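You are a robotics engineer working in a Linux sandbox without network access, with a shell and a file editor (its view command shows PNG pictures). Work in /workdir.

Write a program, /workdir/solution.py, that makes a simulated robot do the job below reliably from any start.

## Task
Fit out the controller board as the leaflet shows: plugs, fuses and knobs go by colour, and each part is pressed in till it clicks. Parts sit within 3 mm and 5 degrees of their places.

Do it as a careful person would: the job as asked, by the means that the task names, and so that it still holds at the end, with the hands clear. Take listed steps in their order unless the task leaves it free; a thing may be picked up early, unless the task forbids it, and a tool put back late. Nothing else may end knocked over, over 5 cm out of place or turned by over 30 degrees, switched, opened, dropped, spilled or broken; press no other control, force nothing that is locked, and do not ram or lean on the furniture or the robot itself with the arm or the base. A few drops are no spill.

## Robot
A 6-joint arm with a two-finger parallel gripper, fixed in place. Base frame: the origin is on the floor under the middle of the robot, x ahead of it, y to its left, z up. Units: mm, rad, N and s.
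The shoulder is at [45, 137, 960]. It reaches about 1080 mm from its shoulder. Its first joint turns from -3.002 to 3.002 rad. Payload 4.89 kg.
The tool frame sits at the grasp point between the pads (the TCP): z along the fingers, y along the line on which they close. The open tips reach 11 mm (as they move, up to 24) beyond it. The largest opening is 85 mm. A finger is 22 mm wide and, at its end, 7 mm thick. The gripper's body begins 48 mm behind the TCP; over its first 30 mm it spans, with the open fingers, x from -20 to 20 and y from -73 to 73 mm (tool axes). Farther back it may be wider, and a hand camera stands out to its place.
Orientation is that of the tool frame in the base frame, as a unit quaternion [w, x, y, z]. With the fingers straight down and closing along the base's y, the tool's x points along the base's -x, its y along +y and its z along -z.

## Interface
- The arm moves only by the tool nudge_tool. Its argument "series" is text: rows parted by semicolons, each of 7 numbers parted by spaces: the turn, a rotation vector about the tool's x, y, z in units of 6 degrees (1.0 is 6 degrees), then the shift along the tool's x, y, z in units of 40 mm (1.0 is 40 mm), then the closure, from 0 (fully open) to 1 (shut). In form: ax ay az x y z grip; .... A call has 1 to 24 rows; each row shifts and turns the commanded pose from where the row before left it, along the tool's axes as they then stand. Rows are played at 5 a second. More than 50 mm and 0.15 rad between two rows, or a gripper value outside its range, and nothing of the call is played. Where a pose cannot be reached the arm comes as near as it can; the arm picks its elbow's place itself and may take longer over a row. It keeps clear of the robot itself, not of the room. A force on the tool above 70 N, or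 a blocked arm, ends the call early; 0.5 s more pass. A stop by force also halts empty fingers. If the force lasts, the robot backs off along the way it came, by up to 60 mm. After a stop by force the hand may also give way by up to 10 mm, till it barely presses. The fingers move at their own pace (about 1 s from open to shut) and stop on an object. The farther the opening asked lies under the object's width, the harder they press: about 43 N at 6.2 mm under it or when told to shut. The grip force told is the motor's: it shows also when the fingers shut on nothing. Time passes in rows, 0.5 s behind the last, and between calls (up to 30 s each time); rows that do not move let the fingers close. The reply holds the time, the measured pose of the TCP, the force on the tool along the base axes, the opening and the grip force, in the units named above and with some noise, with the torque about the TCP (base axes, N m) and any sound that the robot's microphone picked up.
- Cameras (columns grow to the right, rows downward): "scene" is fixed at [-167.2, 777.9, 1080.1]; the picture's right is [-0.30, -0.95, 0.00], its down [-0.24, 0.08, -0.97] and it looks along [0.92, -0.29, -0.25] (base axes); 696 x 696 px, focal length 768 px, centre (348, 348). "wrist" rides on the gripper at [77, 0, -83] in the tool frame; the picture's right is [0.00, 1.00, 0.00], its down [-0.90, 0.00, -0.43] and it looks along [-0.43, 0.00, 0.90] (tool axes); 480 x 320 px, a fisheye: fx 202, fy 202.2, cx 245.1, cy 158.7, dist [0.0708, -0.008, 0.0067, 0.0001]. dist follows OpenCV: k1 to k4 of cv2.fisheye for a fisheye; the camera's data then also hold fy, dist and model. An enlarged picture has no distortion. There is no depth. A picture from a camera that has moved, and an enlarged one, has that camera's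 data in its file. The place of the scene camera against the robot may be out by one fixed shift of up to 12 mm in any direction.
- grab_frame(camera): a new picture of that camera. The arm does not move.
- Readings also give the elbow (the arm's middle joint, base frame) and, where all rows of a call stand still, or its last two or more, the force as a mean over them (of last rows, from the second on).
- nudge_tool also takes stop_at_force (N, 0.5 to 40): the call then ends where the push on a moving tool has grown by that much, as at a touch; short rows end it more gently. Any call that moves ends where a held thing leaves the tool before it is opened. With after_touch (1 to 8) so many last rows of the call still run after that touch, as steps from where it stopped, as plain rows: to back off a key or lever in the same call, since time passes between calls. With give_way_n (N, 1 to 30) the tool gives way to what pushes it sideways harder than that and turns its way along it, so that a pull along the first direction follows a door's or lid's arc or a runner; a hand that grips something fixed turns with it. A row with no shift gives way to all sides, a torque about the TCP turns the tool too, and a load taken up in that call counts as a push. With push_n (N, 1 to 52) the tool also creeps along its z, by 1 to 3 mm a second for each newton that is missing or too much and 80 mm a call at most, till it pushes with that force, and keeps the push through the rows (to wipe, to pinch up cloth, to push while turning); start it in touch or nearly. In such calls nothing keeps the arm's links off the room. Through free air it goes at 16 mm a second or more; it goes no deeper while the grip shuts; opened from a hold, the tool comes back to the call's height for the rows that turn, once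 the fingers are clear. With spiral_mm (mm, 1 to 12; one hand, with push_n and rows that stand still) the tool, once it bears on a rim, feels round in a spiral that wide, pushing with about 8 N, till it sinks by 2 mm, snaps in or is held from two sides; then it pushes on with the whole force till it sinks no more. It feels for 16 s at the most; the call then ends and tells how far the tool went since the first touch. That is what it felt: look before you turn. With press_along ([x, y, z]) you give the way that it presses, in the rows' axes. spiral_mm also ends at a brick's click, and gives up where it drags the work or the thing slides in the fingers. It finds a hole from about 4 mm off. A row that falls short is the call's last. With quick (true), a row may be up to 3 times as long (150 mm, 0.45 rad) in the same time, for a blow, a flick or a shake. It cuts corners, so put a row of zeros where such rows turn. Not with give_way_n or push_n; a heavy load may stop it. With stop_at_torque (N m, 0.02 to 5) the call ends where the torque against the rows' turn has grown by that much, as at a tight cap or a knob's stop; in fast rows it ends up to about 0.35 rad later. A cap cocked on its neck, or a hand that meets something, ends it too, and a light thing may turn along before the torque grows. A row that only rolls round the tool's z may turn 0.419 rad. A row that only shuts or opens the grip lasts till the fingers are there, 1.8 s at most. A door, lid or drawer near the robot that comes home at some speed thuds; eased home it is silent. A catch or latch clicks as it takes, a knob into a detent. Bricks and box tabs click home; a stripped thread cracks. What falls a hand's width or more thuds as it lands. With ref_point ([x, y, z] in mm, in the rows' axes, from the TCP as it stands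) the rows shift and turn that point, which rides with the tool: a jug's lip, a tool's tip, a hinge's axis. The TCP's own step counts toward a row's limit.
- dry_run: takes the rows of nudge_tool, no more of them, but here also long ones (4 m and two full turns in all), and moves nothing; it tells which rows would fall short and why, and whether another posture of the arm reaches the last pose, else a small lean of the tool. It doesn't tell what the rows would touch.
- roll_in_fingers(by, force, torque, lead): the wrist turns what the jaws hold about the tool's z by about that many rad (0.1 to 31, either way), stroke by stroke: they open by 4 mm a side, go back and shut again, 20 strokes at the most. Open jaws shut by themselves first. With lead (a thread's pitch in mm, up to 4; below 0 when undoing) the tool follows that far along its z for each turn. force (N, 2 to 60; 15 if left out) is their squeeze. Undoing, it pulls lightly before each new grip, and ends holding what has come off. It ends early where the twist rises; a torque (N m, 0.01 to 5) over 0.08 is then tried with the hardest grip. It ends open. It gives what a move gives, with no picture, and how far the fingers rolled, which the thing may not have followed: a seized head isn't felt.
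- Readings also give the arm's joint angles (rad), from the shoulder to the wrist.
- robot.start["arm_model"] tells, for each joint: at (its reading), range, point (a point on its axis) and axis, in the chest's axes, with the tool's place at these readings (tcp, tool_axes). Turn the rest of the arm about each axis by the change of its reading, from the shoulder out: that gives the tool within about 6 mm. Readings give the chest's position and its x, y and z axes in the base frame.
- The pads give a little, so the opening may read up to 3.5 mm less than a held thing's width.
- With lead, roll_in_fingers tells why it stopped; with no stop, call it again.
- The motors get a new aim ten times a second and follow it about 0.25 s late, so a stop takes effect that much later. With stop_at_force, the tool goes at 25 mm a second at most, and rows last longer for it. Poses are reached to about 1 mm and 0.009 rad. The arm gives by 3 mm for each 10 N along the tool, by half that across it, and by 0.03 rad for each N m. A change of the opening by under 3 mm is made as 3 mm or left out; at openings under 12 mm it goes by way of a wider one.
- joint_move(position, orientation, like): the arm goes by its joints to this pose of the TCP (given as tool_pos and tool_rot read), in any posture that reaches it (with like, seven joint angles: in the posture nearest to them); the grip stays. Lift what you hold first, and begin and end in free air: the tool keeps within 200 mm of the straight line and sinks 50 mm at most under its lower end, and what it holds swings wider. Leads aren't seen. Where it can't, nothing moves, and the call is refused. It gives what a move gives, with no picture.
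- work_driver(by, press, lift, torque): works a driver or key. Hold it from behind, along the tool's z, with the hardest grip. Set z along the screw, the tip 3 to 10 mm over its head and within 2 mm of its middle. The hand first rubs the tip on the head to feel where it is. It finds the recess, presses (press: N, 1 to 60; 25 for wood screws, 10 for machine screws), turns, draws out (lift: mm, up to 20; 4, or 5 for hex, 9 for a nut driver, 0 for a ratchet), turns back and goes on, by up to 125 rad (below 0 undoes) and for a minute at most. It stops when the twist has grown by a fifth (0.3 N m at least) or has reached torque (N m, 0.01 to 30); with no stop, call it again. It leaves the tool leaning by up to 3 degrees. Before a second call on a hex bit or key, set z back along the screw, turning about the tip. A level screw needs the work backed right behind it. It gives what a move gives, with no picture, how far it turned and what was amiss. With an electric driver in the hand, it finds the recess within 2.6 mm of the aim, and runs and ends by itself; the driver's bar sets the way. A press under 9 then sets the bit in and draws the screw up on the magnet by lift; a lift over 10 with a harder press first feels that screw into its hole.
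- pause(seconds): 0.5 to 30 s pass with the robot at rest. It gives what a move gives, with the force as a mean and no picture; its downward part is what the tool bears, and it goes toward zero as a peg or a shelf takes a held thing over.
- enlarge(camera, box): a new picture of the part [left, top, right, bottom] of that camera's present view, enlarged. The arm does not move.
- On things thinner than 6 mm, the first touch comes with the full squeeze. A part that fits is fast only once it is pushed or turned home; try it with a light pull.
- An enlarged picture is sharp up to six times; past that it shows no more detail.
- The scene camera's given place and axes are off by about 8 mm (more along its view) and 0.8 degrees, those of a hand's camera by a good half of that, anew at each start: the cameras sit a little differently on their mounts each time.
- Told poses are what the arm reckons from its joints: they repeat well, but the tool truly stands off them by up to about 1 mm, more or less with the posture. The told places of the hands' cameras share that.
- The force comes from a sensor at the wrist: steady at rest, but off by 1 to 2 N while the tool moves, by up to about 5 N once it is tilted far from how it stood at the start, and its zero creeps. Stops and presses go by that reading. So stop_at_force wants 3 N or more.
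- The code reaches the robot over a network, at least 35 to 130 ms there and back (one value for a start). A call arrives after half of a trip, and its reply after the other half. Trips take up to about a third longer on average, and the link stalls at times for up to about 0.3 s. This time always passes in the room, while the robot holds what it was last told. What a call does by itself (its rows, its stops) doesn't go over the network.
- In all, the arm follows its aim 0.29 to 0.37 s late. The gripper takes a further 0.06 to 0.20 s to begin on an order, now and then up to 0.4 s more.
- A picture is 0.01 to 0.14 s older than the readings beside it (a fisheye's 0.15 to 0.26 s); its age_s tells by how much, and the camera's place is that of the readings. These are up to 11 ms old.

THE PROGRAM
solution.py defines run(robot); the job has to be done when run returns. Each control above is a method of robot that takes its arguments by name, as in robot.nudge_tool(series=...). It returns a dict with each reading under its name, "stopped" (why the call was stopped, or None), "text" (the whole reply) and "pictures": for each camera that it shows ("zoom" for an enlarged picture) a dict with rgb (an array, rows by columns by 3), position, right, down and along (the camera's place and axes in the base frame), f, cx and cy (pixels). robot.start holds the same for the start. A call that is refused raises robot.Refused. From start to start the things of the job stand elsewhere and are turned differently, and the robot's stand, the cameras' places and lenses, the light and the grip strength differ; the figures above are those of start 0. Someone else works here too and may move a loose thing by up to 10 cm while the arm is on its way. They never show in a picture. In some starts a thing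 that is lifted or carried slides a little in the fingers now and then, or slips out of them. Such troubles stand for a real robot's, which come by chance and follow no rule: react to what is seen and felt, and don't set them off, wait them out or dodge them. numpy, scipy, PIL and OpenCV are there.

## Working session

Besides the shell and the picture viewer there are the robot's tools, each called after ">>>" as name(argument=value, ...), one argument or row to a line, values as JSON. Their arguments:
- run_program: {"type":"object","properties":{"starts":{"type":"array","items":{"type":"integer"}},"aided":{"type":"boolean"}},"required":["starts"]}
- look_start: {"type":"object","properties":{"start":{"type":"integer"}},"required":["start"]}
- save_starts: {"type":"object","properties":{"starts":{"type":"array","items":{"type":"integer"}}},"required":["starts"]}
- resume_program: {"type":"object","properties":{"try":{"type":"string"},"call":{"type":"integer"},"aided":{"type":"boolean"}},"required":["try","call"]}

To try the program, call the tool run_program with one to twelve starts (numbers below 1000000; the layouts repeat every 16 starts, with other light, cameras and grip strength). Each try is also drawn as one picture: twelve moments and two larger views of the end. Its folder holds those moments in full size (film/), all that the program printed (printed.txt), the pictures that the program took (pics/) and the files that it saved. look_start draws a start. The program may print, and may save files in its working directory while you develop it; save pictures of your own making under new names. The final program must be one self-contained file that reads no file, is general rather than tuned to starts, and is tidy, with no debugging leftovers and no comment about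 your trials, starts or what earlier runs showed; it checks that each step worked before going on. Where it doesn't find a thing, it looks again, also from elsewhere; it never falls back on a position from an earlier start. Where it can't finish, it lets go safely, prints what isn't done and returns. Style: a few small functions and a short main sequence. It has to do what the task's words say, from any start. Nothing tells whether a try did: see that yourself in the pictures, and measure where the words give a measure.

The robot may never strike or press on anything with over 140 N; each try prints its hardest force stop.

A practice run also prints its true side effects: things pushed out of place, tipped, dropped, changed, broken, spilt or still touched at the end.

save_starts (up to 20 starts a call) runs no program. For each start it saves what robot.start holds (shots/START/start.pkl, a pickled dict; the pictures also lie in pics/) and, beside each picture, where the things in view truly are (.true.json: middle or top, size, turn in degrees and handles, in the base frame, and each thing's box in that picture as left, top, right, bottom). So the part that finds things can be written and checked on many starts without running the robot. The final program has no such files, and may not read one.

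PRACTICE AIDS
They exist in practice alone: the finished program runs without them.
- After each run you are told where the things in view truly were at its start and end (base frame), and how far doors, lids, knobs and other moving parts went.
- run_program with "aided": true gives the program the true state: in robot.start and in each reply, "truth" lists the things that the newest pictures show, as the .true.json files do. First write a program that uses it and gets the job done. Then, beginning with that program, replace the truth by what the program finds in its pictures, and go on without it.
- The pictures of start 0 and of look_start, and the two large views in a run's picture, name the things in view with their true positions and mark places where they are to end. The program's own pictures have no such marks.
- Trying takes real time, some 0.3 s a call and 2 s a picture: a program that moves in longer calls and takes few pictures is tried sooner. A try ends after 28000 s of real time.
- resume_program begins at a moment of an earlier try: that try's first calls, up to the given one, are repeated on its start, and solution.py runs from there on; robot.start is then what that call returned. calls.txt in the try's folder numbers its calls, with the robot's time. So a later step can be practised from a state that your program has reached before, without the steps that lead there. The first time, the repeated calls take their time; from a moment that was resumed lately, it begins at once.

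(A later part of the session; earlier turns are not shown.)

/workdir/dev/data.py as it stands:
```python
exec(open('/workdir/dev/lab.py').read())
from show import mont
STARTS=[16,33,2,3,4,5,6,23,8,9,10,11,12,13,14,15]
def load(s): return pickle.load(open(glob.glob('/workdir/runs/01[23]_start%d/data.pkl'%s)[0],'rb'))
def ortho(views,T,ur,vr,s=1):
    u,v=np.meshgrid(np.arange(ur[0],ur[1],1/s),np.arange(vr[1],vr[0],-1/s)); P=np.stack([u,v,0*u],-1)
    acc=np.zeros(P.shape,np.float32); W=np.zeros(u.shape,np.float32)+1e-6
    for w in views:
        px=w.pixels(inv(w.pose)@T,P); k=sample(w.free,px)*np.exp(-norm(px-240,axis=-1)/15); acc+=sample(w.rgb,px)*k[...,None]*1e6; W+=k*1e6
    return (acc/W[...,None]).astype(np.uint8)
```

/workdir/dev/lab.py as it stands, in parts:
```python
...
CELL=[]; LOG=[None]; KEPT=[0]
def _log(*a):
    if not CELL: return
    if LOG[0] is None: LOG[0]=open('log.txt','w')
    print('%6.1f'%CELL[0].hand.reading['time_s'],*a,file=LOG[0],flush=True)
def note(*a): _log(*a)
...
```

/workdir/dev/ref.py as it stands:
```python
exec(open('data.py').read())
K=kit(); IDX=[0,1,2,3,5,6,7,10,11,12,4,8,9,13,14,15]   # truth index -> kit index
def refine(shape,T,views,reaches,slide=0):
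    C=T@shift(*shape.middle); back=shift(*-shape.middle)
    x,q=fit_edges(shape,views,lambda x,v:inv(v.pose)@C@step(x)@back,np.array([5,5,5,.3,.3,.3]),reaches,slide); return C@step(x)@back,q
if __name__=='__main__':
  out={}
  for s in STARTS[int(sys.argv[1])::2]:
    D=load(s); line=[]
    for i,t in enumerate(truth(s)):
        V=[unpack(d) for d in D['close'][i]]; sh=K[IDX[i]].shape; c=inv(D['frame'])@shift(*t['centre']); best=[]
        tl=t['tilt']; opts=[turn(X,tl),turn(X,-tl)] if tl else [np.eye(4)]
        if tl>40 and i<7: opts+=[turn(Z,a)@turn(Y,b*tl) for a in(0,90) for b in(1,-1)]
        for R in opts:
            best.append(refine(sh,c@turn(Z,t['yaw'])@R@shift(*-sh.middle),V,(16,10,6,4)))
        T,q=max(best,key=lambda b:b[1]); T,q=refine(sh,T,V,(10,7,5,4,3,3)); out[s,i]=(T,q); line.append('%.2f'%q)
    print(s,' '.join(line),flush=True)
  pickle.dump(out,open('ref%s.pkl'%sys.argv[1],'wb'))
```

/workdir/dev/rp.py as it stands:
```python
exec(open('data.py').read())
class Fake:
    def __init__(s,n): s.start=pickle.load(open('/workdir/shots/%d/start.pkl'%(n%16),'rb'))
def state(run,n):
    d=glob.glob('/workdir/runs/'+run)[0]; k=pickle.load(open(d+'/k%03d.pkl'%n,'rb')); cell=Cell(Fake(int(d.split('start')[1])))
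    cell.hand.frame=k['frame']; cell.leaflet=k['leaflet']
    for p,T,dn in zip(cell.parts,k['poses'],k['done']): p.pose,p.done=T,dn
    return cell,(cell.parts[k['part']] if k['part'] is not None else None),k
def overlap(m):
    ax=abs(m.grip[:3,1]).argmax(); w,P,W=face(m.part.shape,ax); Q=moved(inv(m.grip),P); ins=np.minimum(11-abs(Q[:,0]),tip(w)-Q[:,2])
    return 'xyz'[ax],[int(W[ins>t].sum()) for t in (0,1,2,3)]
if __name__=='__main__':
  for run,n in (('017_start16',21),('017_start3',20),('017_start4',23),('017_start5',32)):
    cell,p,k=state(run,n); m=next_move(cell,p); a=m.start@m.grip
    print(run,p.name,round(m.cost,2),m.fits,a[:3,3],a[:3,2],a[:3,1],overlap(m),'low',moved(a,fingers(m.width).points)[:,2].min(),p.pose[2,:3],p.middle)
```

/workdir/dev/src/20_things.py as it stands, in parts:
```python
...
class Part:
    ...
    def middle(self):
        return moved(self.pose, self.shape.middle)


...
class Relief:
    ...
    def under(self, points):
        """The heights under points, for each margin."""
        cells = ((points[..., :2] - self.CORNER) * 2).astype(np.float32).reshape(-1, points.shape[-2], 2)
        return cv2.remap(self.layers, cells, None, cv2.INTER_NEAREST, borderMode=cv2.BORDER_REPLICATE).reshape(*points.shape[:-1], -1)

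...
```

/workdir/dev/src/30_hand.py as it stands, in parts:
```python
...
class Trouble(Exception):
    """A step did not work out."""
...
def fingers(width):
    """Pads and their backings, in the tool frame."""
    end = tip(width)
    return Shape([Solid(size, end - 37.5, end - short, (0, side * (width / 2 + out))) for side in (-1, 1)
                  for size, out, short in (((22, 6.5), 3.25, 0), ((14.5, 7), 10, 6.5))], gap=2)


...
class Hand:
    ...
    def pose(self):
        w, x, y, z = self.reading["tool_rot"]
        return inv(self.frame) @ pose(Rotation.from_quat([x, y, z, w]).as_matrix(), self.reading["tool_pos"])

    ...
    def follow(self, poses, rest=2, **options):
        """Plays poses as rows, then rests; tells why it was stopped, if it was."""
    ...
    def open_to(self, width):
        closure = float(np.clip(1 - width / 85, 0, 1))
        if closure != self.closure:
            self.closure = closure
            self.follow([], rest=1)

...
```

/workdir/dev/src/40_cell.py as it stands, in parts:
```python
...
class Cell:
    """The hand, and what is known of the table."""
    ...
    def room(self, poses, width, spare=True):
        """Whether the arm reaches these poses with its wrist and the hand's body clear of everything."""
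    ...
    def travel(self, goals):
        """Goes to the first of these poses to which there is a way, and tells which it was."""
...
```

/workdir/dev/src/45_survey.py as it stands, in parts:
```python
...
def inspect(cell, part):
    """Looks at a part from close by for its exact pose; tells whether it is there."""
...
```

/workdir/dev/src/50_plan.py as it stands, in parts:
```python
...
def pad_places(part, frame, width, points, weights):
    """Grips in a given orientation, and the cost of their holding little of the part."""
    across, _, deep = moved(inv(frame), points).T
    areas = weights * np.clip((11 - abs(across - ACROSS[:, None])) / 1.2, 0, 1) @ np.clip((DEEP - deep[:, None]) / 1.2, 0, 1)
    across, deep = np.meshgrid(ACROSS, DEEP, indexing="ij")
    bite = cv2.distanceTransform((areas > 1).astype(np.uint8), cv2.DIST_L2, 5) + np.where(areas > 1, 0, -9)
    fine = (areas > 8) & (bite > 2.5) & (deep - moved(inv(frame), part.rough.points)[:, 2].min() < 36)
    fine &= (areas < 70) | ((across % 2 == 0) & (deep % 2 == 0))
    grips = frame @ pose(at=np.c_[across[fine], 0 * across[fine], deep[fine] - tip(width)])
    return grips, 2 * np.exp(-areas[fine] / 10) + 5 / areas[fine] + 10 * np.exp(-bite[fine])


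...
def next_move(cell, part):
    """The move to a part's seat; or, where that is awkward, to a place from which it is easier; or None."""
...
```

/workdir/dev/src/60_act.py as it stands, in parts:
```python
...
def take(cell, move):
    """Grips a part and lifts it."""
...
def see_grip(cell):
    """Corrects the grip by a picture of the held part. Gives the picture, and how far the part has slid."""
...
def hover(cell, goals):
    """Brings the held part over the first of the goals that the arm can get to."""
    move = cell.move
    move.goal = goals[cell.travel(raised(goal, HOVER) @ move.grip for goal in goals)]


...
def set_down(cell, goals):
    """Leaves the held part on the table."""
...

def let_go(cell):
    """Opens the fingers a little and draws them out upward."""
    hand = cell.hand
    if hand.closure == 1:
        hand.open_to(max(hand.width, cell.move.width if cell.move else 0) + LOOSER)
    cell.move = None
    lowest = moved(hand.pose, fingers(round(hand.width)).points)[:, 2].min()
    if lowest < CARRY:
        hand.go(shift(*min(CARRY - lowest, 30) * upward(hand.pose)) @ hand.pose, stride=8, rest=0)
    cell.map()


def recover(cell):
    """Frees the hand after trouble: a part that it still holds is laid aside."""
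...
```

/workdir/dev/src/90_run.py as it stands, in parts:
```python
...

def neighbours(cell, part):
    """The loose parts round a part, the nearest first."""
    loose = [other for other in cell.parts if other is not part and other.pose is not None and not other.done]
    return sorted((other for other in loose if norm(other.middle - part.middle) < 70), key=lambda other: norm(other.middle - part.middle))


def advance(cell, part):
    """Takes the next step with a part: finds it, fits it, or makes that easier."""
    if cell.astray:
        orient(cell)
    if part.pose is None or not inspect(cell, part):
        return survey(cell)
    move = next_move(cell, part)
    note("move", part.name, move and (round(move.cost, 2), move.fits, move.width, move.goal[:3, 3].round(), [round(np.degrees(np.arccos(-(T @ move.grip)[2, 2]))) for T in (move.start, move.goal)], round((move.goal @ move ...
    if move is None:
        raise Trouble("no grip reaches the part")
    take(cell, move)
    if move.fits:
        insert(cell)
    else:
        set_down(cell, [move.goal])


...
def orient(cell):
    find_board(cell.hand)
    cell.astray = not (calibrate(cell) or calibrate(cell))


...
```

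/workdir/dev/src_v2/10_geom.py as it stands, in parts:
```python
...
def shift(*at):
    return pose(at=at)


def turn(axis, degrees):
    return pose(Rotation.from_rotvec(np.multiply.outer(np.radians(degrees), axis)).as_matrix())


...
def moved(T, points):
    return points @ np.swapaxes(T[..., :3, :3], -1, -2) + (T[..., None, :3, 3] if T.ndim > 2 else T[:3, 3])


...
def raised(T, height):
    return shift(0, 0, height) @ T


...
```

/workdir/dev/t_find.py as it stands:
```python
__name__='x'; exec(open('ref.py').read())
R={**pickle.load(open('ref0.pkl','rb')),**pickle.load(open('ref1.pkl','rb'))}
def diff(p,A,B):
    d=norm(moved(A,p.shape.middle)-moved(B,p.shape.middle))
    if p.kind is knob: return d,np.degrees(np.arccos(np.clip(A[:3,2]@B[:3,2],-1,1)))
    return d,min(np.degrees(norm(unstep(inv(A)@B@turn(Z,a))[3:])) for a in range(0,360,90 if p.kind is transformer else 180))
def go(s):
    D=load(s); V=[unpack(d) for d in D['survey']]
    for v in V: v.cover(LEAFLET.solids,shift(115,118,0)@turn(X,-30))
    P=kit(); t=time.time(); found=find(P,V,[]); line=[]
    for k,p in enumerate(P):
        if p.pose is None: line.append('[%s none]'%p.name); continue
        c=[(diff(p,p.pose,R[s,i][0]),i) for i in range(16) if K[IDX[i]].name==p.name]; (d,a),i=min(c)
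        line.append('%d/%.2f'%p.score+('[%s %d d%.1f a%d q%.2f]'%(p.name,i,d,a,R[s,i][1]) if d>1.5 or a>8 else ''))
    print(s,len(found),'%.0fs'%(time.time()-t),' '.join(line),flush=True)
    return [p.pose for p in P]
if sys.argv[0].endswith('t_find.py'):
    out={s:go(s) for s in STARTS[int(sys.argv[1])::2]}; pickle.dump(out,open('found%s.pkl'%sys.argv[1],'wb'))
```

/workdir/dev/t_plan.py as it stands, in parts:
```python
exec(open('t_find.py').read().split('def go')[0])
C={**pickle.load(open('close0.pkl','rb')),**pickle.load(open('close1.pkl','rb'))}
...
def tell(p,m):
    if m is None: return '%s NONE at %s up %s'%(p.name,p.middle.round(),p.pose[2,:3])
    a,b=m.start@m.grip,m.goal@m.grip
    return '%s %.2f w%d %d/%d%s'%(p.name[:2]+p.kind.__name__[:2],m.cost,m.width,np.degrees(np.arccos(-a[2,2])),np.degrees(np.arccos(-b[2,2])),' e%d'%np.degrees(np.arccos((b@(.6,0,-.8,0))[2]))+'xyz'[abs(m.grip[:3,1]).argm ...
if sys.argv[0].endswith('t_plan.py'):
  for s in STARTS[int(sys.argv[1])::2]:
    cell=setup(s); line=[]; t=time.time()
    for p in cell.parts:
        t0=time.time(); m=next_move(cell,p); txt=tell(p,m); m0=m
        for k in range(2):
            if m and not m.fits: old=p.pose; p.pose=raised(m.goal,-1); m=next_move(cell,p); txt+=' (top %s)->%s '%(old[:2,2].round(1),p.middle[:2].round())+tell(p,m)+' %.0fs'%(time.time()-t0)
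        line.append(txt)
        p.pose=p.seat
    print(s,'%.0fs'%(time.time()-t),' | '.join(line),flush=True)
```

```bash
cd /workdir/dev; python3 - <<'E'
s=open('t_plan.py').read()
s=s.replace("exec(open('t_find.py')","exec(open('rp.py').read().split('if __name')[0]); exec(open('t_find.py')").replace("+'xyz'[abs(m.grip[:3,1]).argmax()])","+'xyz'[abs(m.grip[:3,1]).argmax()]+'b%d'%overlap(m)[1][3])")
s=s.replace("        line.append(txt)","        if not m or m0.cost>1 or m.cost>1: line.append(txt)\n        n+=m is not m0").replace("t=time.time()\n","t=time.time(); n=0\n",1).replace("print(s,","print(s,n,").replace("txt+=' (top %s)->%s '%(old[:2,2].round(1),p.middle[:2].round())+tell(p,m)+' %.0fs'%(time.time()-t0)","txt+=' -> '+tell(p,m)")
open('t_plan.py','w').write(s)
E
export OMP_NUM_THREADS=1 OPENBLAS_NUM_THREADS=1; (timeout 570 python3 t_plan.py 0 > /tmp/p0.txt 2>&1 &  timeout 570 python3 t_plan.py 1 > /tmp/p1.txt 2>&1; wait); cat /tmp/p0.txt /tmp/p1.txt | head -c 7000
```

```text
16 8 29s red fuse NONE at [-182. -111.    3.] up [-0.03  1.    0.04] | blfu 0.73 w19 1/0 e36xb13 -> blfu 1.95 w19 59/29 e66xb0 | yefu 0.81 w19 1/0 e36xb13 -> yefu 1.59 w19 45/45 e8xb2
2 5 16s blfu 1.69 w19 1/0 e36xb2 -> blfu 1.60 w19 45/45 e8xb2 | yefu 1.18 w19 0/0 e36xb8 -> yefu 1.60 w19 45/45 e8xb2
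4 6 30s refu 0.62 w19 1/0 e36xb13 -> refu 1.89 w19 59/29 e66xb0
6 8 30s blfu 1.06 w19 0/0 e36xb10 -> blfu 1.95 w19 54/34 e71xb2 | yefu 1.25 w19 0/0 e36xb7 -> yefu 1.93 w19 59/29 e66xb0
8 3 18s blfu 1.67 w19 46/54 e18xb0 | yefu 1.69 w19 45/45 e8xb2
10 6 23s refu 0.67 w19 0/0 e36xb10 -> refu 1.90 w19 59/29 e66xb0 | blfu 1.76 w19 44/45 e8xb2
12 1 16s refu 1.00 w19 1/0 e36xb10 -> refu 1.59 w19 45/45 e8xb2 | yefu 1.76 w19 44/45 e8xb2
14 7 43s refu 0.73 w19 0/0 e36xb15 -> refu 1.90 w19 59/29 e66xb0 | blfu 0.68 w19 1/0 e36xb15 -> blfu 1.94 w19 59/29 e66xb0 | yefu 1.20 w19 0/0 e36xb6 -> yefu 1.95 w19 54/34 e71xb2
33 9 37s refu 3.02 w19 1/0 e36xb1 -> refu 0.53 w19 0/0 e36xb13 -> refu 1.90 w19 59/29 e66xb0 | blfu 1.11 w19 1/0 e36xb5 -> blfu 1.95 w19 59/29 e66xb0 | yefu 0.63 w19 0/0 e36xb13 -> yefu 1.93 w19 59/29 e66xb0
3 3 24s refu 0.82 w19 18/0 e36xb11 -> refu 1.58 w19 45/45 e8xb2 | blue fuse NONE at [-183.  -49.    9.] up [0.01 1.   0.04] | yellow fuse NONE at [-273.  -28.    9.] up [0.   1.   0.04]
5 6 18s red fuse NONE at [-243.  -53.    9.] up [0. 1. 0.] | blfu 0.58 w19 0/0 e36xb13 -> blfu 1.60 w19 45/45 e8xb2 | yefu 0.99 w19 20/0 e36xb11 -> yefu 1.59 w19 45/45 e8xb2
23 5 14s refu 1.62 w19 45/45 e8xb2 | blfu 1.03 w19 0/0 e36xb14 -> blfu 1.59 w19 45/45 e8xb2 | yefu 0.66 w19 1/0 e36xb13 -> yefu 1.59 w19 45/45 e8xb2
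9 9 35s refu 0.55 w19 2/0 e36xb12 -> refu 1.90 w19 59/29 e66xb0 | blue fuse NONE at [-177. -114.    3.] up [ 0.    1.   -0.02] | yefu 1.34 w19 14/15 e51xb1 -> yefu 1.95 w19 59/29 e66xb0
11 6 23s refu 0.79 w19 1/0 e36xb12 -> refu 1.58 w19 45/45 e8xb2 | blfu 1.83 w19 0/0 e36xb4 -> blfu 1.67 w19 45/45 e8xb2 | yefu 1.57 w19 44/45 e8xb2
13 2 18s red fuse NONE at [-252. -117.    3.] up [-0.01  1.   -0.01] | blfu 0.60 w19 1/0 e36xb13 -> blfu 1.59 w19 45/45 e8xb2 | yefu 1.89 w19 41/50 e13xb0
15 5 25s refu 1.76 w19 58/29 e66xb4 | blfu 0.60 w19 1/0 e36xb13 -> blfu 1.60 w19 45/45 e8xb2 | yefu 2.05 w19 0/0 e36xb0 -> yefu 1.59 w19 45/45 e8xb2
```

```bash
cd /workdir/dev; sed -i 's/(bite > 2.5)/(bite > 1.5)/' src/50_plan.py; cat > xbase.py <<'E'
exec(open('/workdir/dev/lab.py').read())
IDX=[0,1,2,3,5,6,7,10,11,12,4,8,9,13,14,15]
C={**pickle.load(open('/workdir/dev/close0.pkl','rb')),**pickle.load(open('/workdir/dev/close1.pkl','rb'))}
STARTS=[16,33,2,3,4,5,6,23,8,9,10,11,12,13,14,15]
def begin(robot):
    s=int(os.getcwd().split('start')[-1]); cell=Cell(robot); CELL.append(cell)
    orient(cell)
    for i in range(16): cell.parts[IDX[i]].pose=C[STARTS[s%16],i][0]
    cell.map(); return cell,s
E
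cat > ../solution.py <<'E'
exec(open('/workdir/dev/xbase.py').read())
def run(robot):
    cell,s=begin(robot); h=cell.hand
    first={0:10,3:11,5:10,9:11,13:10}[s%16]
    for i in [first]+[j for j in (10,11,12) if j!=first]:
        part=cell.parts[i]
        try:
            if not inspect(cell,part) or part.pose[2,2]>.8: continue
            if i==first or (s%16==3 and i==12):
                move=next_move(cell,part); note('X move',part.name,move.cost,move.grip[:3,1],(move.start@move.grip)[:3,2],move.fits)
                take(cell,move); hover(cell,[move.goal]); see_grip(cell); set_down(cell,[move.goal])
            else:
                a=part.middle; top=moved(part.pose,part.shape.points)[:,2].max(); d=-part.pose[:3,2]*(1,1,0); d/=norm(d)
                h.open_to(0); T=shift(a[0],a[1],top+tip(0))@turn(Z,90)@DOWN; cell.travel([raised(T,15)])
                h.go(raised(T,-6),stride=1.5,stop_at_force=3); h.follow([raised(h.pose,-1.5)],rest=2)
                h.go(shift(*d*20)@h.pose,stride=2); h.go(raised(h.pose,40),stride=10)
                part.pose=shift(*d*10)@part.pose; inspect(cell,part); note('X drag',part.name,a,d*20,part.middle-a)
        except (Trouble,AssertionError,AttributeError,TypeError) as e:
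            note('X TROUBLE',part.name,repr(e)); recover(cell)
E
```

```text
(no output)
```

>>> run_program(
  starts=[16,3,5,9,13],
)

```text
start 16: the program ran to its end; ended at 176 s after 79 calls; force stops 0; side effects: none; picture: runs/018_start16/film.png
truly, at the start (base frame, mm): green terminal plug middle [547.0, 813.0, 758.0], turned 94.0 degrees; orange terminal plug middle [562.0, 752.0, 763.0], turned -30.0 degrees; blue terminal plug middle [641.0, 721.0, 758.0], turned -62.0 degrees; grey terminal plug middle [625.0, 665.0, 768.0], turned -45.0 degrees; white relay middle [457.0, 608.0, 764.0], turned 94.0 degrees; white relay middle [505.0, 645.0, 764.0], turned 175.0 degrees; white relay middle [692.0, 678.0, 758.0], turned -96.0 degrees; red fuse middle [479.0, 566.0, 753.0], turned -141.0 degrees; blue fuse middle [505.0, 559.0, 759.0], turned 27.0 degrees; yellow fuse middle [360.0, 672.0, 753.0], turned 120.0 degrees; plug-in transformer middle [642.0, 392.0, 765.0], turned 66.0 degrees; purple driver card middle [817.0, 404.0, 763.0], turned 48.0 degrees; purple driver card middle [886.0, 277.0, 763.0], turned 94.0 degrees; red knob middle [846.0, 247.0, 764.0], turned -31.0 degrees; white knob middle [757.0, 355.0, 764.0], turned -45.0 degrees; blue knob middle [794.0, 242.0, 758.0], turned 23.0 degrees
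truly, at the end (base frame, mm): green terminal plug middle [547.0, 813.0, 758.0], turned 94.0 degrees; orange terminal plug middle [562.0, 752.0, 763.0], turned -30.0 degrees; blue terminal plug middle [641.0, 721.0, 758.0], turned -62.0 degrees; grey terminal plug middle [625.0, 665.0, 768.0], turned -45.0 degrees; white relay middle [457.0, 608.0, 764.0], turned 94.0 degrees; white relay middle [505.0, 645.0, 764.0], turned 175.0 degrees; white relay middle [692.0, 678.0, 758.0], turned -96.0 degrees; red fuse middle [580.0, 413.0, 753.0], turned -165.0 degrees; blue fuse middle [505.0, 559.0, 759.0], turned 28.0 degrees; yellow fuse middle [342.0, 662.0, 753.0], turned 120.0 degrees; plug-in transformer middle [642.0, 392.0, 765.0], turned 66.0 degrees; purple driver card middle [817.0, 404.0, 763.0], turned 48.0 degrees; purple driver card middle [886.0, 277.0, 763.0], turned 94.0 degrees; red knob middle [846.0, 247.0, 764.0], turned -31.0 degrees; white knob middle [757.0, 355.0, 764.0], turned -45.0 degrees; blue knob middle [794.0, 242.0, 758.0], turned 23.0 degrees

start 3: the program ran to its end; ended at 165 s after 77 calls; force stops 0; side effects: none; picture: runs/018_start3/film.png
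truly, at the start (base frame, mm): green terminal plug middle [567.0, 652.0, 768.0], turned -45.0 degrees; orange terminal plug middle [598.0, 621.0, 768.0], turned -45.0 degrees; blue terminal plug middle [643.0, 625.0, 763.0], turned -128.0 degrees; grey terminal plug middle [660.0, 559.0, 768.0], turned -45.0 degrees; white relay middle [550.0, 443.0, 764.0], turned 172.0 degrees; white relay middle [529.0, 666.0, 764.0], turned -126.0 degrees; white relay middle [499.0, 501.0, 764.0], turned 37.0 degrees; red fuse middle [572.0, 536.0, 762.0], turned -27.0 degrees; blue fuse middle [557.0, 506.0, 759.0], turned -79.0 degrees; yellow fuse middle [508.0, 584.0, 759.0], turned -119.0 degrees; plug-in transformer middle [842.0, 272.0, 770.0], turned -32.0 degrees; purple driver card middle [906.0, 214.0, 764.0], turned -166.0 degrees; purple driver card middle [764.0, 243.0, 763.0], turned 89.0 degrees; red knob middle [869.0, 146.0, 764.0], turned 79.0 degrees; white knob middle [782.0, 192.0, 758.0], turned -90.0 degrees; blue knob middle [834.0, 182.0, 764.0], turned 9.0 degrees
truly, at the end (base frame, mm): green terminal plug middle [567.0, 652.0, 768.0], turned -45.0 degrees; orange terminal plug middle [598.0, 621.0, 768.0], turned -45.0 degrees; grey terminal plug middle [660.0, 559.0, 768.0], turned -45.0 degrees; white relay middle [550.0, 443.0, 764.0], turned 172.0 degrees; white relay middle [529.0, 666.0, 764.0], turned -126.0 degrees; white relay middle [499.0, 501.0, 764.0], turned 36.0 degrees; red fuse middle [572.0, 536.0, 762.0], turned -28.0 degrees; blue fuse middle [573.0, 346.0, 753.0], turned -165.0 degrees; yellow fuse middle [507.0, 583.0, 759.0], turned -120.0 degrees; plug-in transformer middle [842.0, 272.0, 770.0], turned -32.0 degrees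; purple driver card middle [906.0, 214.0, 764.0], turned -166.0 degrees; purple driver card middle [764.0, 243.0, 763.0], turned 89.0 degrees; red knob middle [869.0, 146.0, 764.0], turned 79.0 degrees; white knob middle [782.0, 192.0, 758.0], turned -90.0 degrees; blue knob middle [834.0, 182.0, 764.0], turned 9.0 degrees; pliers middle [441.0, 821.0, 758.0], turned -39.0 degrees

start 5: the program ran to its end; ended at 179 s after 82 calls; force stops 0; side effects: none; picture: runs/018_start5/film.png
truly, at the start (base frame, mm): green terminal plug middle [489.0, 793.0, 757.0], turned 162.0 degrees; orange terminal plug middle [607.0, 768.0, 757.0], turned -67.0 degrees; blue terminal plug middle [558.0, 661.0, 768.0], turned -45.0 degrees; grey terminal plug middle [608.0, 677.0, 761.0], turned 147.0 degrees; white relay middle [488.0, 649.0, 767.0], turned 18.0 degrees; white relay middle [569.0, 401.0, 761.0], turned 87.0 degrees; white relay middle [478.0, 691.0, 766.0], turned 152.0 degrees; red fuse middle [441.0, 616.0, 759.0], turned 102.0 degrees; blue fuse middle [467.0, 568.0, 759.0], turned 56.0 degrees; yellow fuse middle [350.0, 640.0, 757.0], turned -153.0 degrees; plug-in transformer middle [801.0, 182.0, 767.0], turned -44.0 degrees; purple driver card middle [884.0, 245.0, 761.0], turned 4.0 degrees; purple driver card middle [816.0, 431.0, 765.0], turned -128.0 degrees; red knob middle [838.0, 270.0, 764.0], turned 163.0 degrees; white knob middle [776.0, 292.0, 764.0], turned 66.0 degrees; blue knob middle [750.0, 221.0, 760.0], turned -30.0 degrees
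truly, at the end (base frame, mm): green terminal plug middle [489.0, 793.0, 757.0], turned 162.0 degrees; orange terminal plug middle [607.0, 768.0, 757.0], turned -67.0 degrees; blue terminal plug middle [558.0, 661.0, 768.0], turned -45.0 degrees; grey terminal plug middle [608.0, 677.0, 761.0], turned 146.0 degrees; white relay middle [488.0, 649.0, 767.0], turned 18.0 degrees; white relay middle [568.0, 401.0, 761.0], turned 87.0 degrees; white relay middle [478.0, 691.0, 766.0], turned 152.0 degrees; red fuse middle [487.0, 433.0, 753.0], turned 15.0 degrees; blue fuse middle [466.0, 568.0, 759.0], turned 55.0 degrees; yellow fuse middle [348.0, 641.0, 755.0], turned -152.0 degrees; plug-in transformer middle [801.0, 182.0, 767.0], turned -44.0 degrees; purple driver card middle [884.0, 245.0, 761.0], turned 4.0 degrees; purple driver card middle [816.0, 431.0, 765.0], turned -128.0 degrees; red knob middle [838.0, 270.0, 764.0], turned 163.0 degrees; white knob middle [775.0, 292.0, 764.0], turned 66.0 degrees; blue knob middle [750.0, 221.0, 760.0], turned -30.0 degrees

start 9: the program ran to its end; ended at 180 s after 82 calls; force stops 0; side effects: none; picture: runs/018_start9/film.png
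truly, at the start (base frame, mm): green terminal plug middle [499.0, 923.0, 757.0], turned -146.0 degrees; orange terminal plug middle [542.0, 820.0, 760.0], turned 73.0 degrees; blue terminal plug middle [590.0, 748.0, 763.0], turned 87.0 degrees; grey terminal plug middle [590.0, 700.0, 768.0], turned -45.0 degrees; white relay middle [485.0, 718.0, 767.0], turned 153.0 degrees; white relay middle [375.0, 727.0, 764.0], turned 8.0 degrees; white relay middle [389.0, 663.0, 763.0], turned -135.0 degrees; red fuse middle [458.0, 708.0, 759.0], turned -48.0 degrees; blue fuse middle [445.0, 596.0, 753.0], turned 26.0 degrees; yellow fuse middle [419.0, 738.0, 759.0], turned 97.0 degrees; plug-in transformer middle [902.0, 322.0, 764.0], turned 63.0 degrees; purple driver card middle [828.0, 502.0, 764.0], turned -58.0 degrees; purple driver card middle [745.0, 360.0, 763.0], turned -179.0 degrees; red knob middle [827.0, 349.0, 764.0], turned -143.0 degrees; white knob middle [667.0, 369.0, 760.0], turned -51.0 degrees; blue knob middle [712.0, 325.0, 758.0], turned -172.0 degrees
truly, at the end (base frame, mm): green terminal plug middle [499.0, 923.0, 757.0], turned -146.0 degrees; orange terminal plug middle [542.0, 820.0, 760.0], turned 74.0 degrees; blue terminal plug middle [590.0, 748.0, 763.0], turned 86.0 degrees; grey terminal plug middle [590.0, 700.0, 768.0], turned -45.0 degrees; white relay middle [499.0, 728.0, 768.0], turned 155.0 degrees; white relay middle [375.0, 727.0, 764.0], turned 8.0 degrees; white relay middle [389.0, 663.0, 763.0], turned -135.0 degrees; red fuse middle [458.0, 708.0, 759.0], turned -48.0 degrees; blue fuse middle [545.0, 448.0, 753.0], turned 15.0 degrees; yellow fuse middle [429.0, 734.0, 759.0], turned 135.0 degrees; plug-in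 transformer middle [902.0, 322.0, 764.0], turned 63.0 degrees; purple driver card middle [828.0, 502.0, 764.0], turned -58.0 degrees; purple driver card middle [745.0, 361.0, 763.0], turned -180.0 degrees; red knob middle [827.0, 349.0, 764.0], turned -143.0 degrees; white knob middle [667.0, 369.0, 760.0], turned -51.0 degrees; blue knob middle [712.0, 325.0, 758.0], turned -172.0 degrees

start 13: the program ran to its end; ended at 171 s after 77 calls; force stops 0; side effects: none; picture: runs/018_start13/film.png
truly, at the start (base frame, mm): green terminal plug middle [474.0, 700.0, 760.0], turned -53.0 degrees; orange terminal plug middle [573.0, 644.0, 760.0], turned 22.0 degrees; blue terminal plug middle [559.0, 590.0, 768.0], turned -45.0 degrees; grey terminal plug middle [613.0, 588.0, 763.0], turned -151.0 degrees; white relay middle [482.0, 582.0, 767.0], turned 111.0 degrees; white relay middle [492.0, 505.0, 764.0], turned -133.0 degrees; white relay middle [471.0, 452.0, 764.0], turned 145.0 degrees; red fuse middle [389.0, 505.0, 753.0], turned 75.0 degrees; blue fuse middle [511.0, 460.0, 759.0], turned 45.0 degrees; yellow fuse middle [368.0, 557.0, 759.0], turned 119.0 degrees; plug-in transformer middle [866.0, 173.0, 767.0], turned -139.0 degrees; purple driver card middle [834.0, 133.0, 761.0], turned -97.0 degrees; purple driver card middle [790.0, 328.0, 766.0], turned -149.0 degrees; red knob middle [798.0, 196.0, 764.0], turned -94.0 degrees; white knob middle [649.0, 253.0, 758.0], turned -103.0 degrees; blue knob middle [701.0, 196.0, 758.0], turned 107.0 degrees
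truly, at the end (base frame, mm): green terminal plug middle [473.0, 700.0, 760.0], turned -52.0 degrees; orange terminal plug middle [573.0, 644.0, 760.0], turned 22.0 degrees; blue terminal plug middle [558.0, 590.0, 768.0], turned -45.0 degrees; grey terminal plug middle [612.0, 588.0, 763.0], turned -151.0 degrees; white relay middle [481.0, 582.0, 767.0], turned 111.0 degrees; white relay middle [492.0, 505.0, 764.0], turned -133.0 degrees; white relay middle [471.0, 452.0, 764.0], turned 146.0 degrees; red fuse middle [457.0, 391.0, 753.0], turned 15.0 degrees; blue fuse middle [511.0, 461.0, 759.0], turned 45.0 degrees; yellow fuse middle [367.0, 557.0, 759.0], turned 121.0 degrees; purple driver card middle [834.0, 133.0, 761.0], turned -97.0 degrees; purple driver card middle [789.0, 328.0, 766.0], turned -149.0 degrees; white knob middle [649.0, 253.0, 758.0], turned -103.0 degrees; blue knob middle [701.0, 196.0, 758.0], turned 107.0 degrees; pliers middle [371.0, 821.0, 758.0], turned -39.0 degrees; blue work board middle [650.0, 410.0, 757.0], turned -45.0 degrees
```

```bash
cd /workdir/runs; for s in 16 3 5 9 13; do echo == $s; grep "X \|gripped\|in hand\|calibrate" 018_start$s/log.txt | cut -c1-170; done; grep -B12 "X drag" 018_start16/log.txt | cut -c1-120 | head -14
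```

```text
== 16
  32.9 calibrate [ 1.07  1.39 -7.5 ] [-2.28  2.85 -8.28] 0.8248894 [685.35 516.43 750.27]
  32.9 calibrate [ 0.   -0.01 -0.01] [-0.04  0.01 -0.07] 0.8235036 [685.35 516.43 750.27]
  32.9 calibrate [-0. -0.  0.] [-0.01  0.   -0.  ] 0.8233858 [685.35 516.43 750.27]
  45.7 X move red fuse 2.980459044638899 [0. 0. 1.] [ 0.01 -0.02 -1.  ] False
  64.4 gripped 19.2 [ 0.09 -0.02 -0.23  0.   -0.   -0.01]
  68.8 in hand [0.88, 0.88, 0.9, 0.78, 0.84] [ 0.04 -0.32  0.   -0.19  0.19  1.39]
 126.4 X drag blue fuse [-158.39  -97.95    8.99] [-19.02   6.18  -0.  ] [-0.09  0.11 -0.3 ]
 175.9 X drag yellow fuse [-340.51 -120.18    2.7 ] [ -4.97 -19.37  -0.  ] [ -5.77 -19.43   0.18]
== 3
  33.1 calibrate [-1.9   1.62 -2.87] [-0.29 -2.91  2.73] 0.8702005 [721.29 409.22 751.3 ]
  33.1 calibrate [-0.  0. -0.] [0.   0.   0.01] 0.87029445 [721.29 409.22 751.3 ]
  33.1 calibrate [0. 0. 0.] [ 0. -0.  0.] 0.8702957 [721.29 409.22 751.3 ]
  49.7 X move blue fuse 2.594002694639479 [0. 0. 1.] [ 0.01 -0.01 -1.  ] False
  66.1 gripped 19.2 [ 0.13  0.48  0.25  0.01  0.   -0.01]
  71.6 in hand [0.87, 0.85, 0.78, 0.86, 0.87] [-0.58  0.28 -0.44 -0.27  0.09  0.31]
 130.5 X drag red fuse [-195.12  -16.61   12.29] [-6.8  18.81  0.  ] [0.   0.2  0.13]
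 141.2 X move yellow fuse 2.772923816548109 [-1.  0.  0.] [-0.   -0.01 -1.  ] False
 161.8 gripped 0.0 [-0.26 -0.96 -1.22 -0.   -0.   -0.  ]
 161.8 X TROUBLE yellow fuse Trouble('the grip missed')
== 5
  30.4 calibrate [ 1.79  1.02 -1.17] [-7.41 -7.3  -2.92] 0.8668651 [650.58 480.8  750.46]
  30.4 calibrate [ 0.02 -0.01 -0.  ] [-0.06 -0.09 -0.04] 0.86670417 [650.58 480.8  750.46]
  30.4 calibrate [ 0. -0. -0.] [-0. -0. -0.] 0.8662418 [650.58 480.8  750.46]
  45.9 X move red fuse 2.701174084851819 [-0. -0. -1.] [ 0.01  0.01 -1.  ] False
  62.4 gripped 19.2 [ 0.5  -0.41  0.58  0.   -0.   -0.  ]
  68.1 in hand [0.88, 0.88, 0.88, 0.9, 0.84] [ 0.34 -0.04  0.23 -0.51  0.04 -0.37]
 127.5 X drag blue fuse [-190.93  -68.38    8.4 ] [-19.65  -3.73   0.  ] [-0.83 -0.19  0.45]
 178.6 X drag yellow fuse [-325.09  -99.98    7.21] [18.72 -7.03  0.  ] [-1.24 -0.49 -2.1 ]
== 9
  31.8 calibrate [1.22 0.06 0.46] [ 3.35  8.04 -2.66] 0.8263387 [649.37 551.47 749.84]
  31.8 calibrate [-0.02  0.01 -0.  ] [ 0.05  0.1  -0.  ] 0.8261616 [649.37 551.47 749.84]
  31.8 calibrate [ 0. -0.  0.] [-0.   -0.01 -0.  ] 0.8259523 [649.37 551.47 749.84]
  47.0 X move blue fuse 3.641989837252401 [-0. -0. -1.] [-0.06 -0.27 -0.96] False
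  64.4 gripped 19.2 [-0.37 -0.74  0.44 -0.   -0.   -0.  ]
  68.7 in hand [0.91, 0.91, 0.93, 0.86, 0.84] [ 0.25 -0.53 -0.22  0.06 -0.15  0.68]
 126.7 X drag red fuse [-246.73  -25.99    9.36] [ 1.16 19.97  0.  ] [ 0.05  0.39 -0.15]
 180.2 X drag yellow fuse [-294.67  -31.73    8.7 ] [-12.2  -15.85   0.  ] [ 9.    3.97 -0.03]
== 13
  30.1 calibrate [-3.3  -1.58 -1.42] [ 2.25 -2.86 -3.79] 0.84298474 [650.92 410.22 750.56]
  30.1 calibrate [ 0.  0. -0.] [ 0.   -0.02 -0.03] 0.8426845 [650.92 410.22 750.56]
  30.1 calibrate [0. 0. 0.] [0.01 0.   0.  ] 0.8432007 [650.92 410.22 750.56]
  44.4 X move red fuse 2.7936763825663746 [-0. -0. -1.] [-0.01 -0.   -1.  ] False
  61.9 gripped 19.2 [-0.5  -0.37  0.21  0.01  0.   -0.  ]
  67.1 in hand [0.92, 0.92, 0.88, 0.91, 0.88] [ 0.26 -0.04  0.08 -0.47  0.07 -0.47]
 124.7 X drag blue fuse [-133.98  -62.59    8.89] [-20.     0.12   0.  ] [-0.78 -0.08 -0.25]
 170.7 X drag yellow fuse [-304.81  -95.7     8.75] [ -5.47 -19.24  -0.  ] [ 0.35  0.18 -0.12]
 100.7       . 17  [-158.36  -97.53   50.33] F [ 0.14 -0.    0.7 ] w 0.0  
 103.9       . 16 {'stop_at_force': 3} [-158.64  -98.09   35.33] F [0.   1.41 0.8 ] w 0.0 stopped in row 13: the force o
 105.2       . 3  [-158.64  -98.09   35.23] F [ 0.14 -0.    4.6 ] w 0.0  
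 108.5       . 13  [-177.03  -91.16   33.13] F [ 0.28 -0.    0.7 ] w 0.0  
 110.7       . 7  [-177.59  -90.88   73.33] F [-0.07  1.34 -0.2 ] w 0.0  
 112.8       . 1  [-177.66  -90.95   73.23] F [-0.14  1.27 -0.2 ] w 85.1  
 115.1       . 8  [-157.16  -90.95   92.33] F [0.85 0.85 0.1 ] w 85.1  
 119.7       . 19  [-176.1   -46.26   75.63] F [ 0.99 -0.   -0.3 ] w 85.1  
 125.3       . 26  [-177.37  -57.29   82.83] F [-0.28  0.    1.  ] w 85.1  
 126.4       . 26  [-177.44  -57.36   82.93] F [-0.28  0.28  0.7 ] w 85.1  
 126.4 inspect blue fuse [-168.  -95.    9.] 673 0.78 [-0.08 -0.26  9.88  0.02  0.02 -0.01]
 126.4       keep 5 inspect
 126.4 X drag blue fuse [-158.39  -97.95    8.99] [-19.02   6.18  -0.  ] [-0.09  0.11 -0.3 ]
--
```

```bash
cd /workdir/dev; cat >> src/50_plan.py <<'E'


def shoves(cell, part):
    """Ways to push a part into more room with the shut fingertips, the best first: the tool's first pose and its travel."""
    points, tips = moved(part.pose, part.rough.points), fingers(0).points
    ring = np.array([part.middle + turn(Z, angle)[:3, 0] * radius for angle in range(0, 360, 10) for radius in (12, 18, 24, 30)])
    found = []
    for angle, length in itertools.product(range(0, 360, 15), (12, 24, 36)):
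        heading = shift(*part.middle) @ turn(Z, angle)
        way = pose(at=np.outer(np.arange(0, length + 1, 2), heading[:3, 0]))
        gaps, end = cell.relief.gaps(way, points)[:, 0], part.middle + way[-1, :3, 3]
        if gaps.min() < min(gaps[0], 0) - 1.5 or not (end[0] < 350 and -175 < end[1]):
            continue
        crowding = (cell.relief.under(moved(way[-1], ring))[:, 0] - points[:, 2].min() - 1).clip(0, 3).mean()
        for roll, aside in itertools.product((0, 90, 180, 270), (-10, -5, 0, 5, 10)):
            T = heading @ shift(0, aside, 0) @ turn(Z, roll) @ DOWN
            back, front = moved(inv(heading), points), moved(inv(heading) @ T, tips[tips[:, 2] > tip(0) - 15])
            back = back[abs(back[:, 1] - aside) < np.ptp(front[:, 1]) / 2]
            if len(back):
                T = shift(*heading[:3, 0] * (back[:, 0].min() - front[:, 0].max() - 2)) @ T
                T = raised(T, 0.7 - cell.relief.gaps(way @ T, tips)[:, 1].min())
                bite = part.middle[2] + back[:, 2].max() - T[2, 3] + tip(0)
                if bite > 1.5 and cell.room(way[[0, -1]] @ T, 0).all():
                    found.append((crowding + 2 / bite + 0.02 * abs(aside) + RANDOM.uniform(0, 0.1 * part.mishaps), T, way[-1]))
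    return [entry[1:] for entry in sorted(found, key=lambda entry: entry[0])]
E
python3 - <<'E'
def sub(p,*pairs):
    s=open(p).read()
    for a,b in pairs:
        assert s.count(a)==1,(p,a,s.count(a)); s=s.replace(a,b)
    open(p,'w').write(s)
sub('src/60_act.py',('''def let_go(cell):''','''def shove(cell, part):
    """Pushes a part to where the fingers have more room round it."""
    hand, options = cell.hand, shoves(cell, part)[:20]
    hand.open_to(0)
    start, travel = options[cell.travel(raised(T, 35) for T, _ in options)]
    note("shove", start[:3, 3], travel[:3, 3])  # dev
    if not hand.go(start, stride=2.5, stop_at_force=4):
        hand.go(travel @ start, stride=2.5, stop_at_force=5)
        part.pose = shift(*(hand.pose - start)[:2, 3], 0) @ part.pose
    let_go(cell)


def let_go(cell):'''),('''    if hand.closure == 1:
        hand.open_to(''','''    if cell.move or hand.closure == 1 and hand.width > 1:
        hand.open_to('''))
sub('src/90_run.py',('''    if move is None:
        raise Trouble("no grip reaches the part")
''','''    if move is None or move.cost > 2.3 and part.mishaps % 2:
        part.mishaps += 1
        return shove(cell, part)
'''))
s=open('src/90_run.py').read(); s=s[:s.index('def neighbours')]+s[s.index('def advance'):]; open('src/90_run.py','w').write(s)
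E
export OMP_NUM_THREADS=1 OPENBLAS_NUM_THREADS=1; python3 - <<'E'
exec(open('rp.py').read().split("if __name")[0])
for run,i in (('018_start3',12),('018_start16',10),('018_start9',11),('018_start5',10)):
    cell,p,k=state(run,1); p=cell.parts[i]; cell.map(p); t=time.time(); S=shoves(cell,p); print(run,p.middle,len(S),time.time()-t)
    for T,w in S[:2]:
        p0=p.pose; p.pose=w@p0; m=next_move(cell,p); p.pose=p0; print('   ',T[:3,3],w[:3,3],m and m.cost)
E
sed -i "s/print('%6.1f'%CELL\[0\].hand.reading\['time_s'\],\*a/print('%6.1f'%CELL[0].hand.reading['time_s'],*a/" lab.py; echo "exec(open('/workdir/dev/lab.py').read())" > ../solution.py
```

```text
018_start3 [-273.16  -28.21    8.83] 482 0.22297358512878418
    [-249.03  -28.21   30.36] [-36.   0.   0.] 1.4522130734926693
    [-249.03  -28.21   30.36] [-36.   0.   0.] 1.4522130734926693
018_start16 [-181.75 -111.5     2.97] 2 0.13324594497680664
    [-206.7  -115.16   24.36] [11.59 -3.11  0.  ] None
    [-206.7  -115.16   24.36] [11.59 -3.11  0.  ] None
018_start9 [-177.4  -113.83    3.02] 130 0.20479965209960938
    [-150.69 -111.85   24.36] [-34.77  -9.32   0.  ] 1.994174707032184
    [-150.69 -111.85   24.36] [-34.77  -9.32   0.  ] 1.994174707032184
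018_start5 [-242.9   -52.7     8.89] 69 0.09427881240844727
    [-231.33  -32.66   31.86] [-18.   -31.18   0.  ] 1.3372178005601194
    [-231.33  -32.66   31.86] [-18.   -31.18   0.  ] 1.3372178005601194
```

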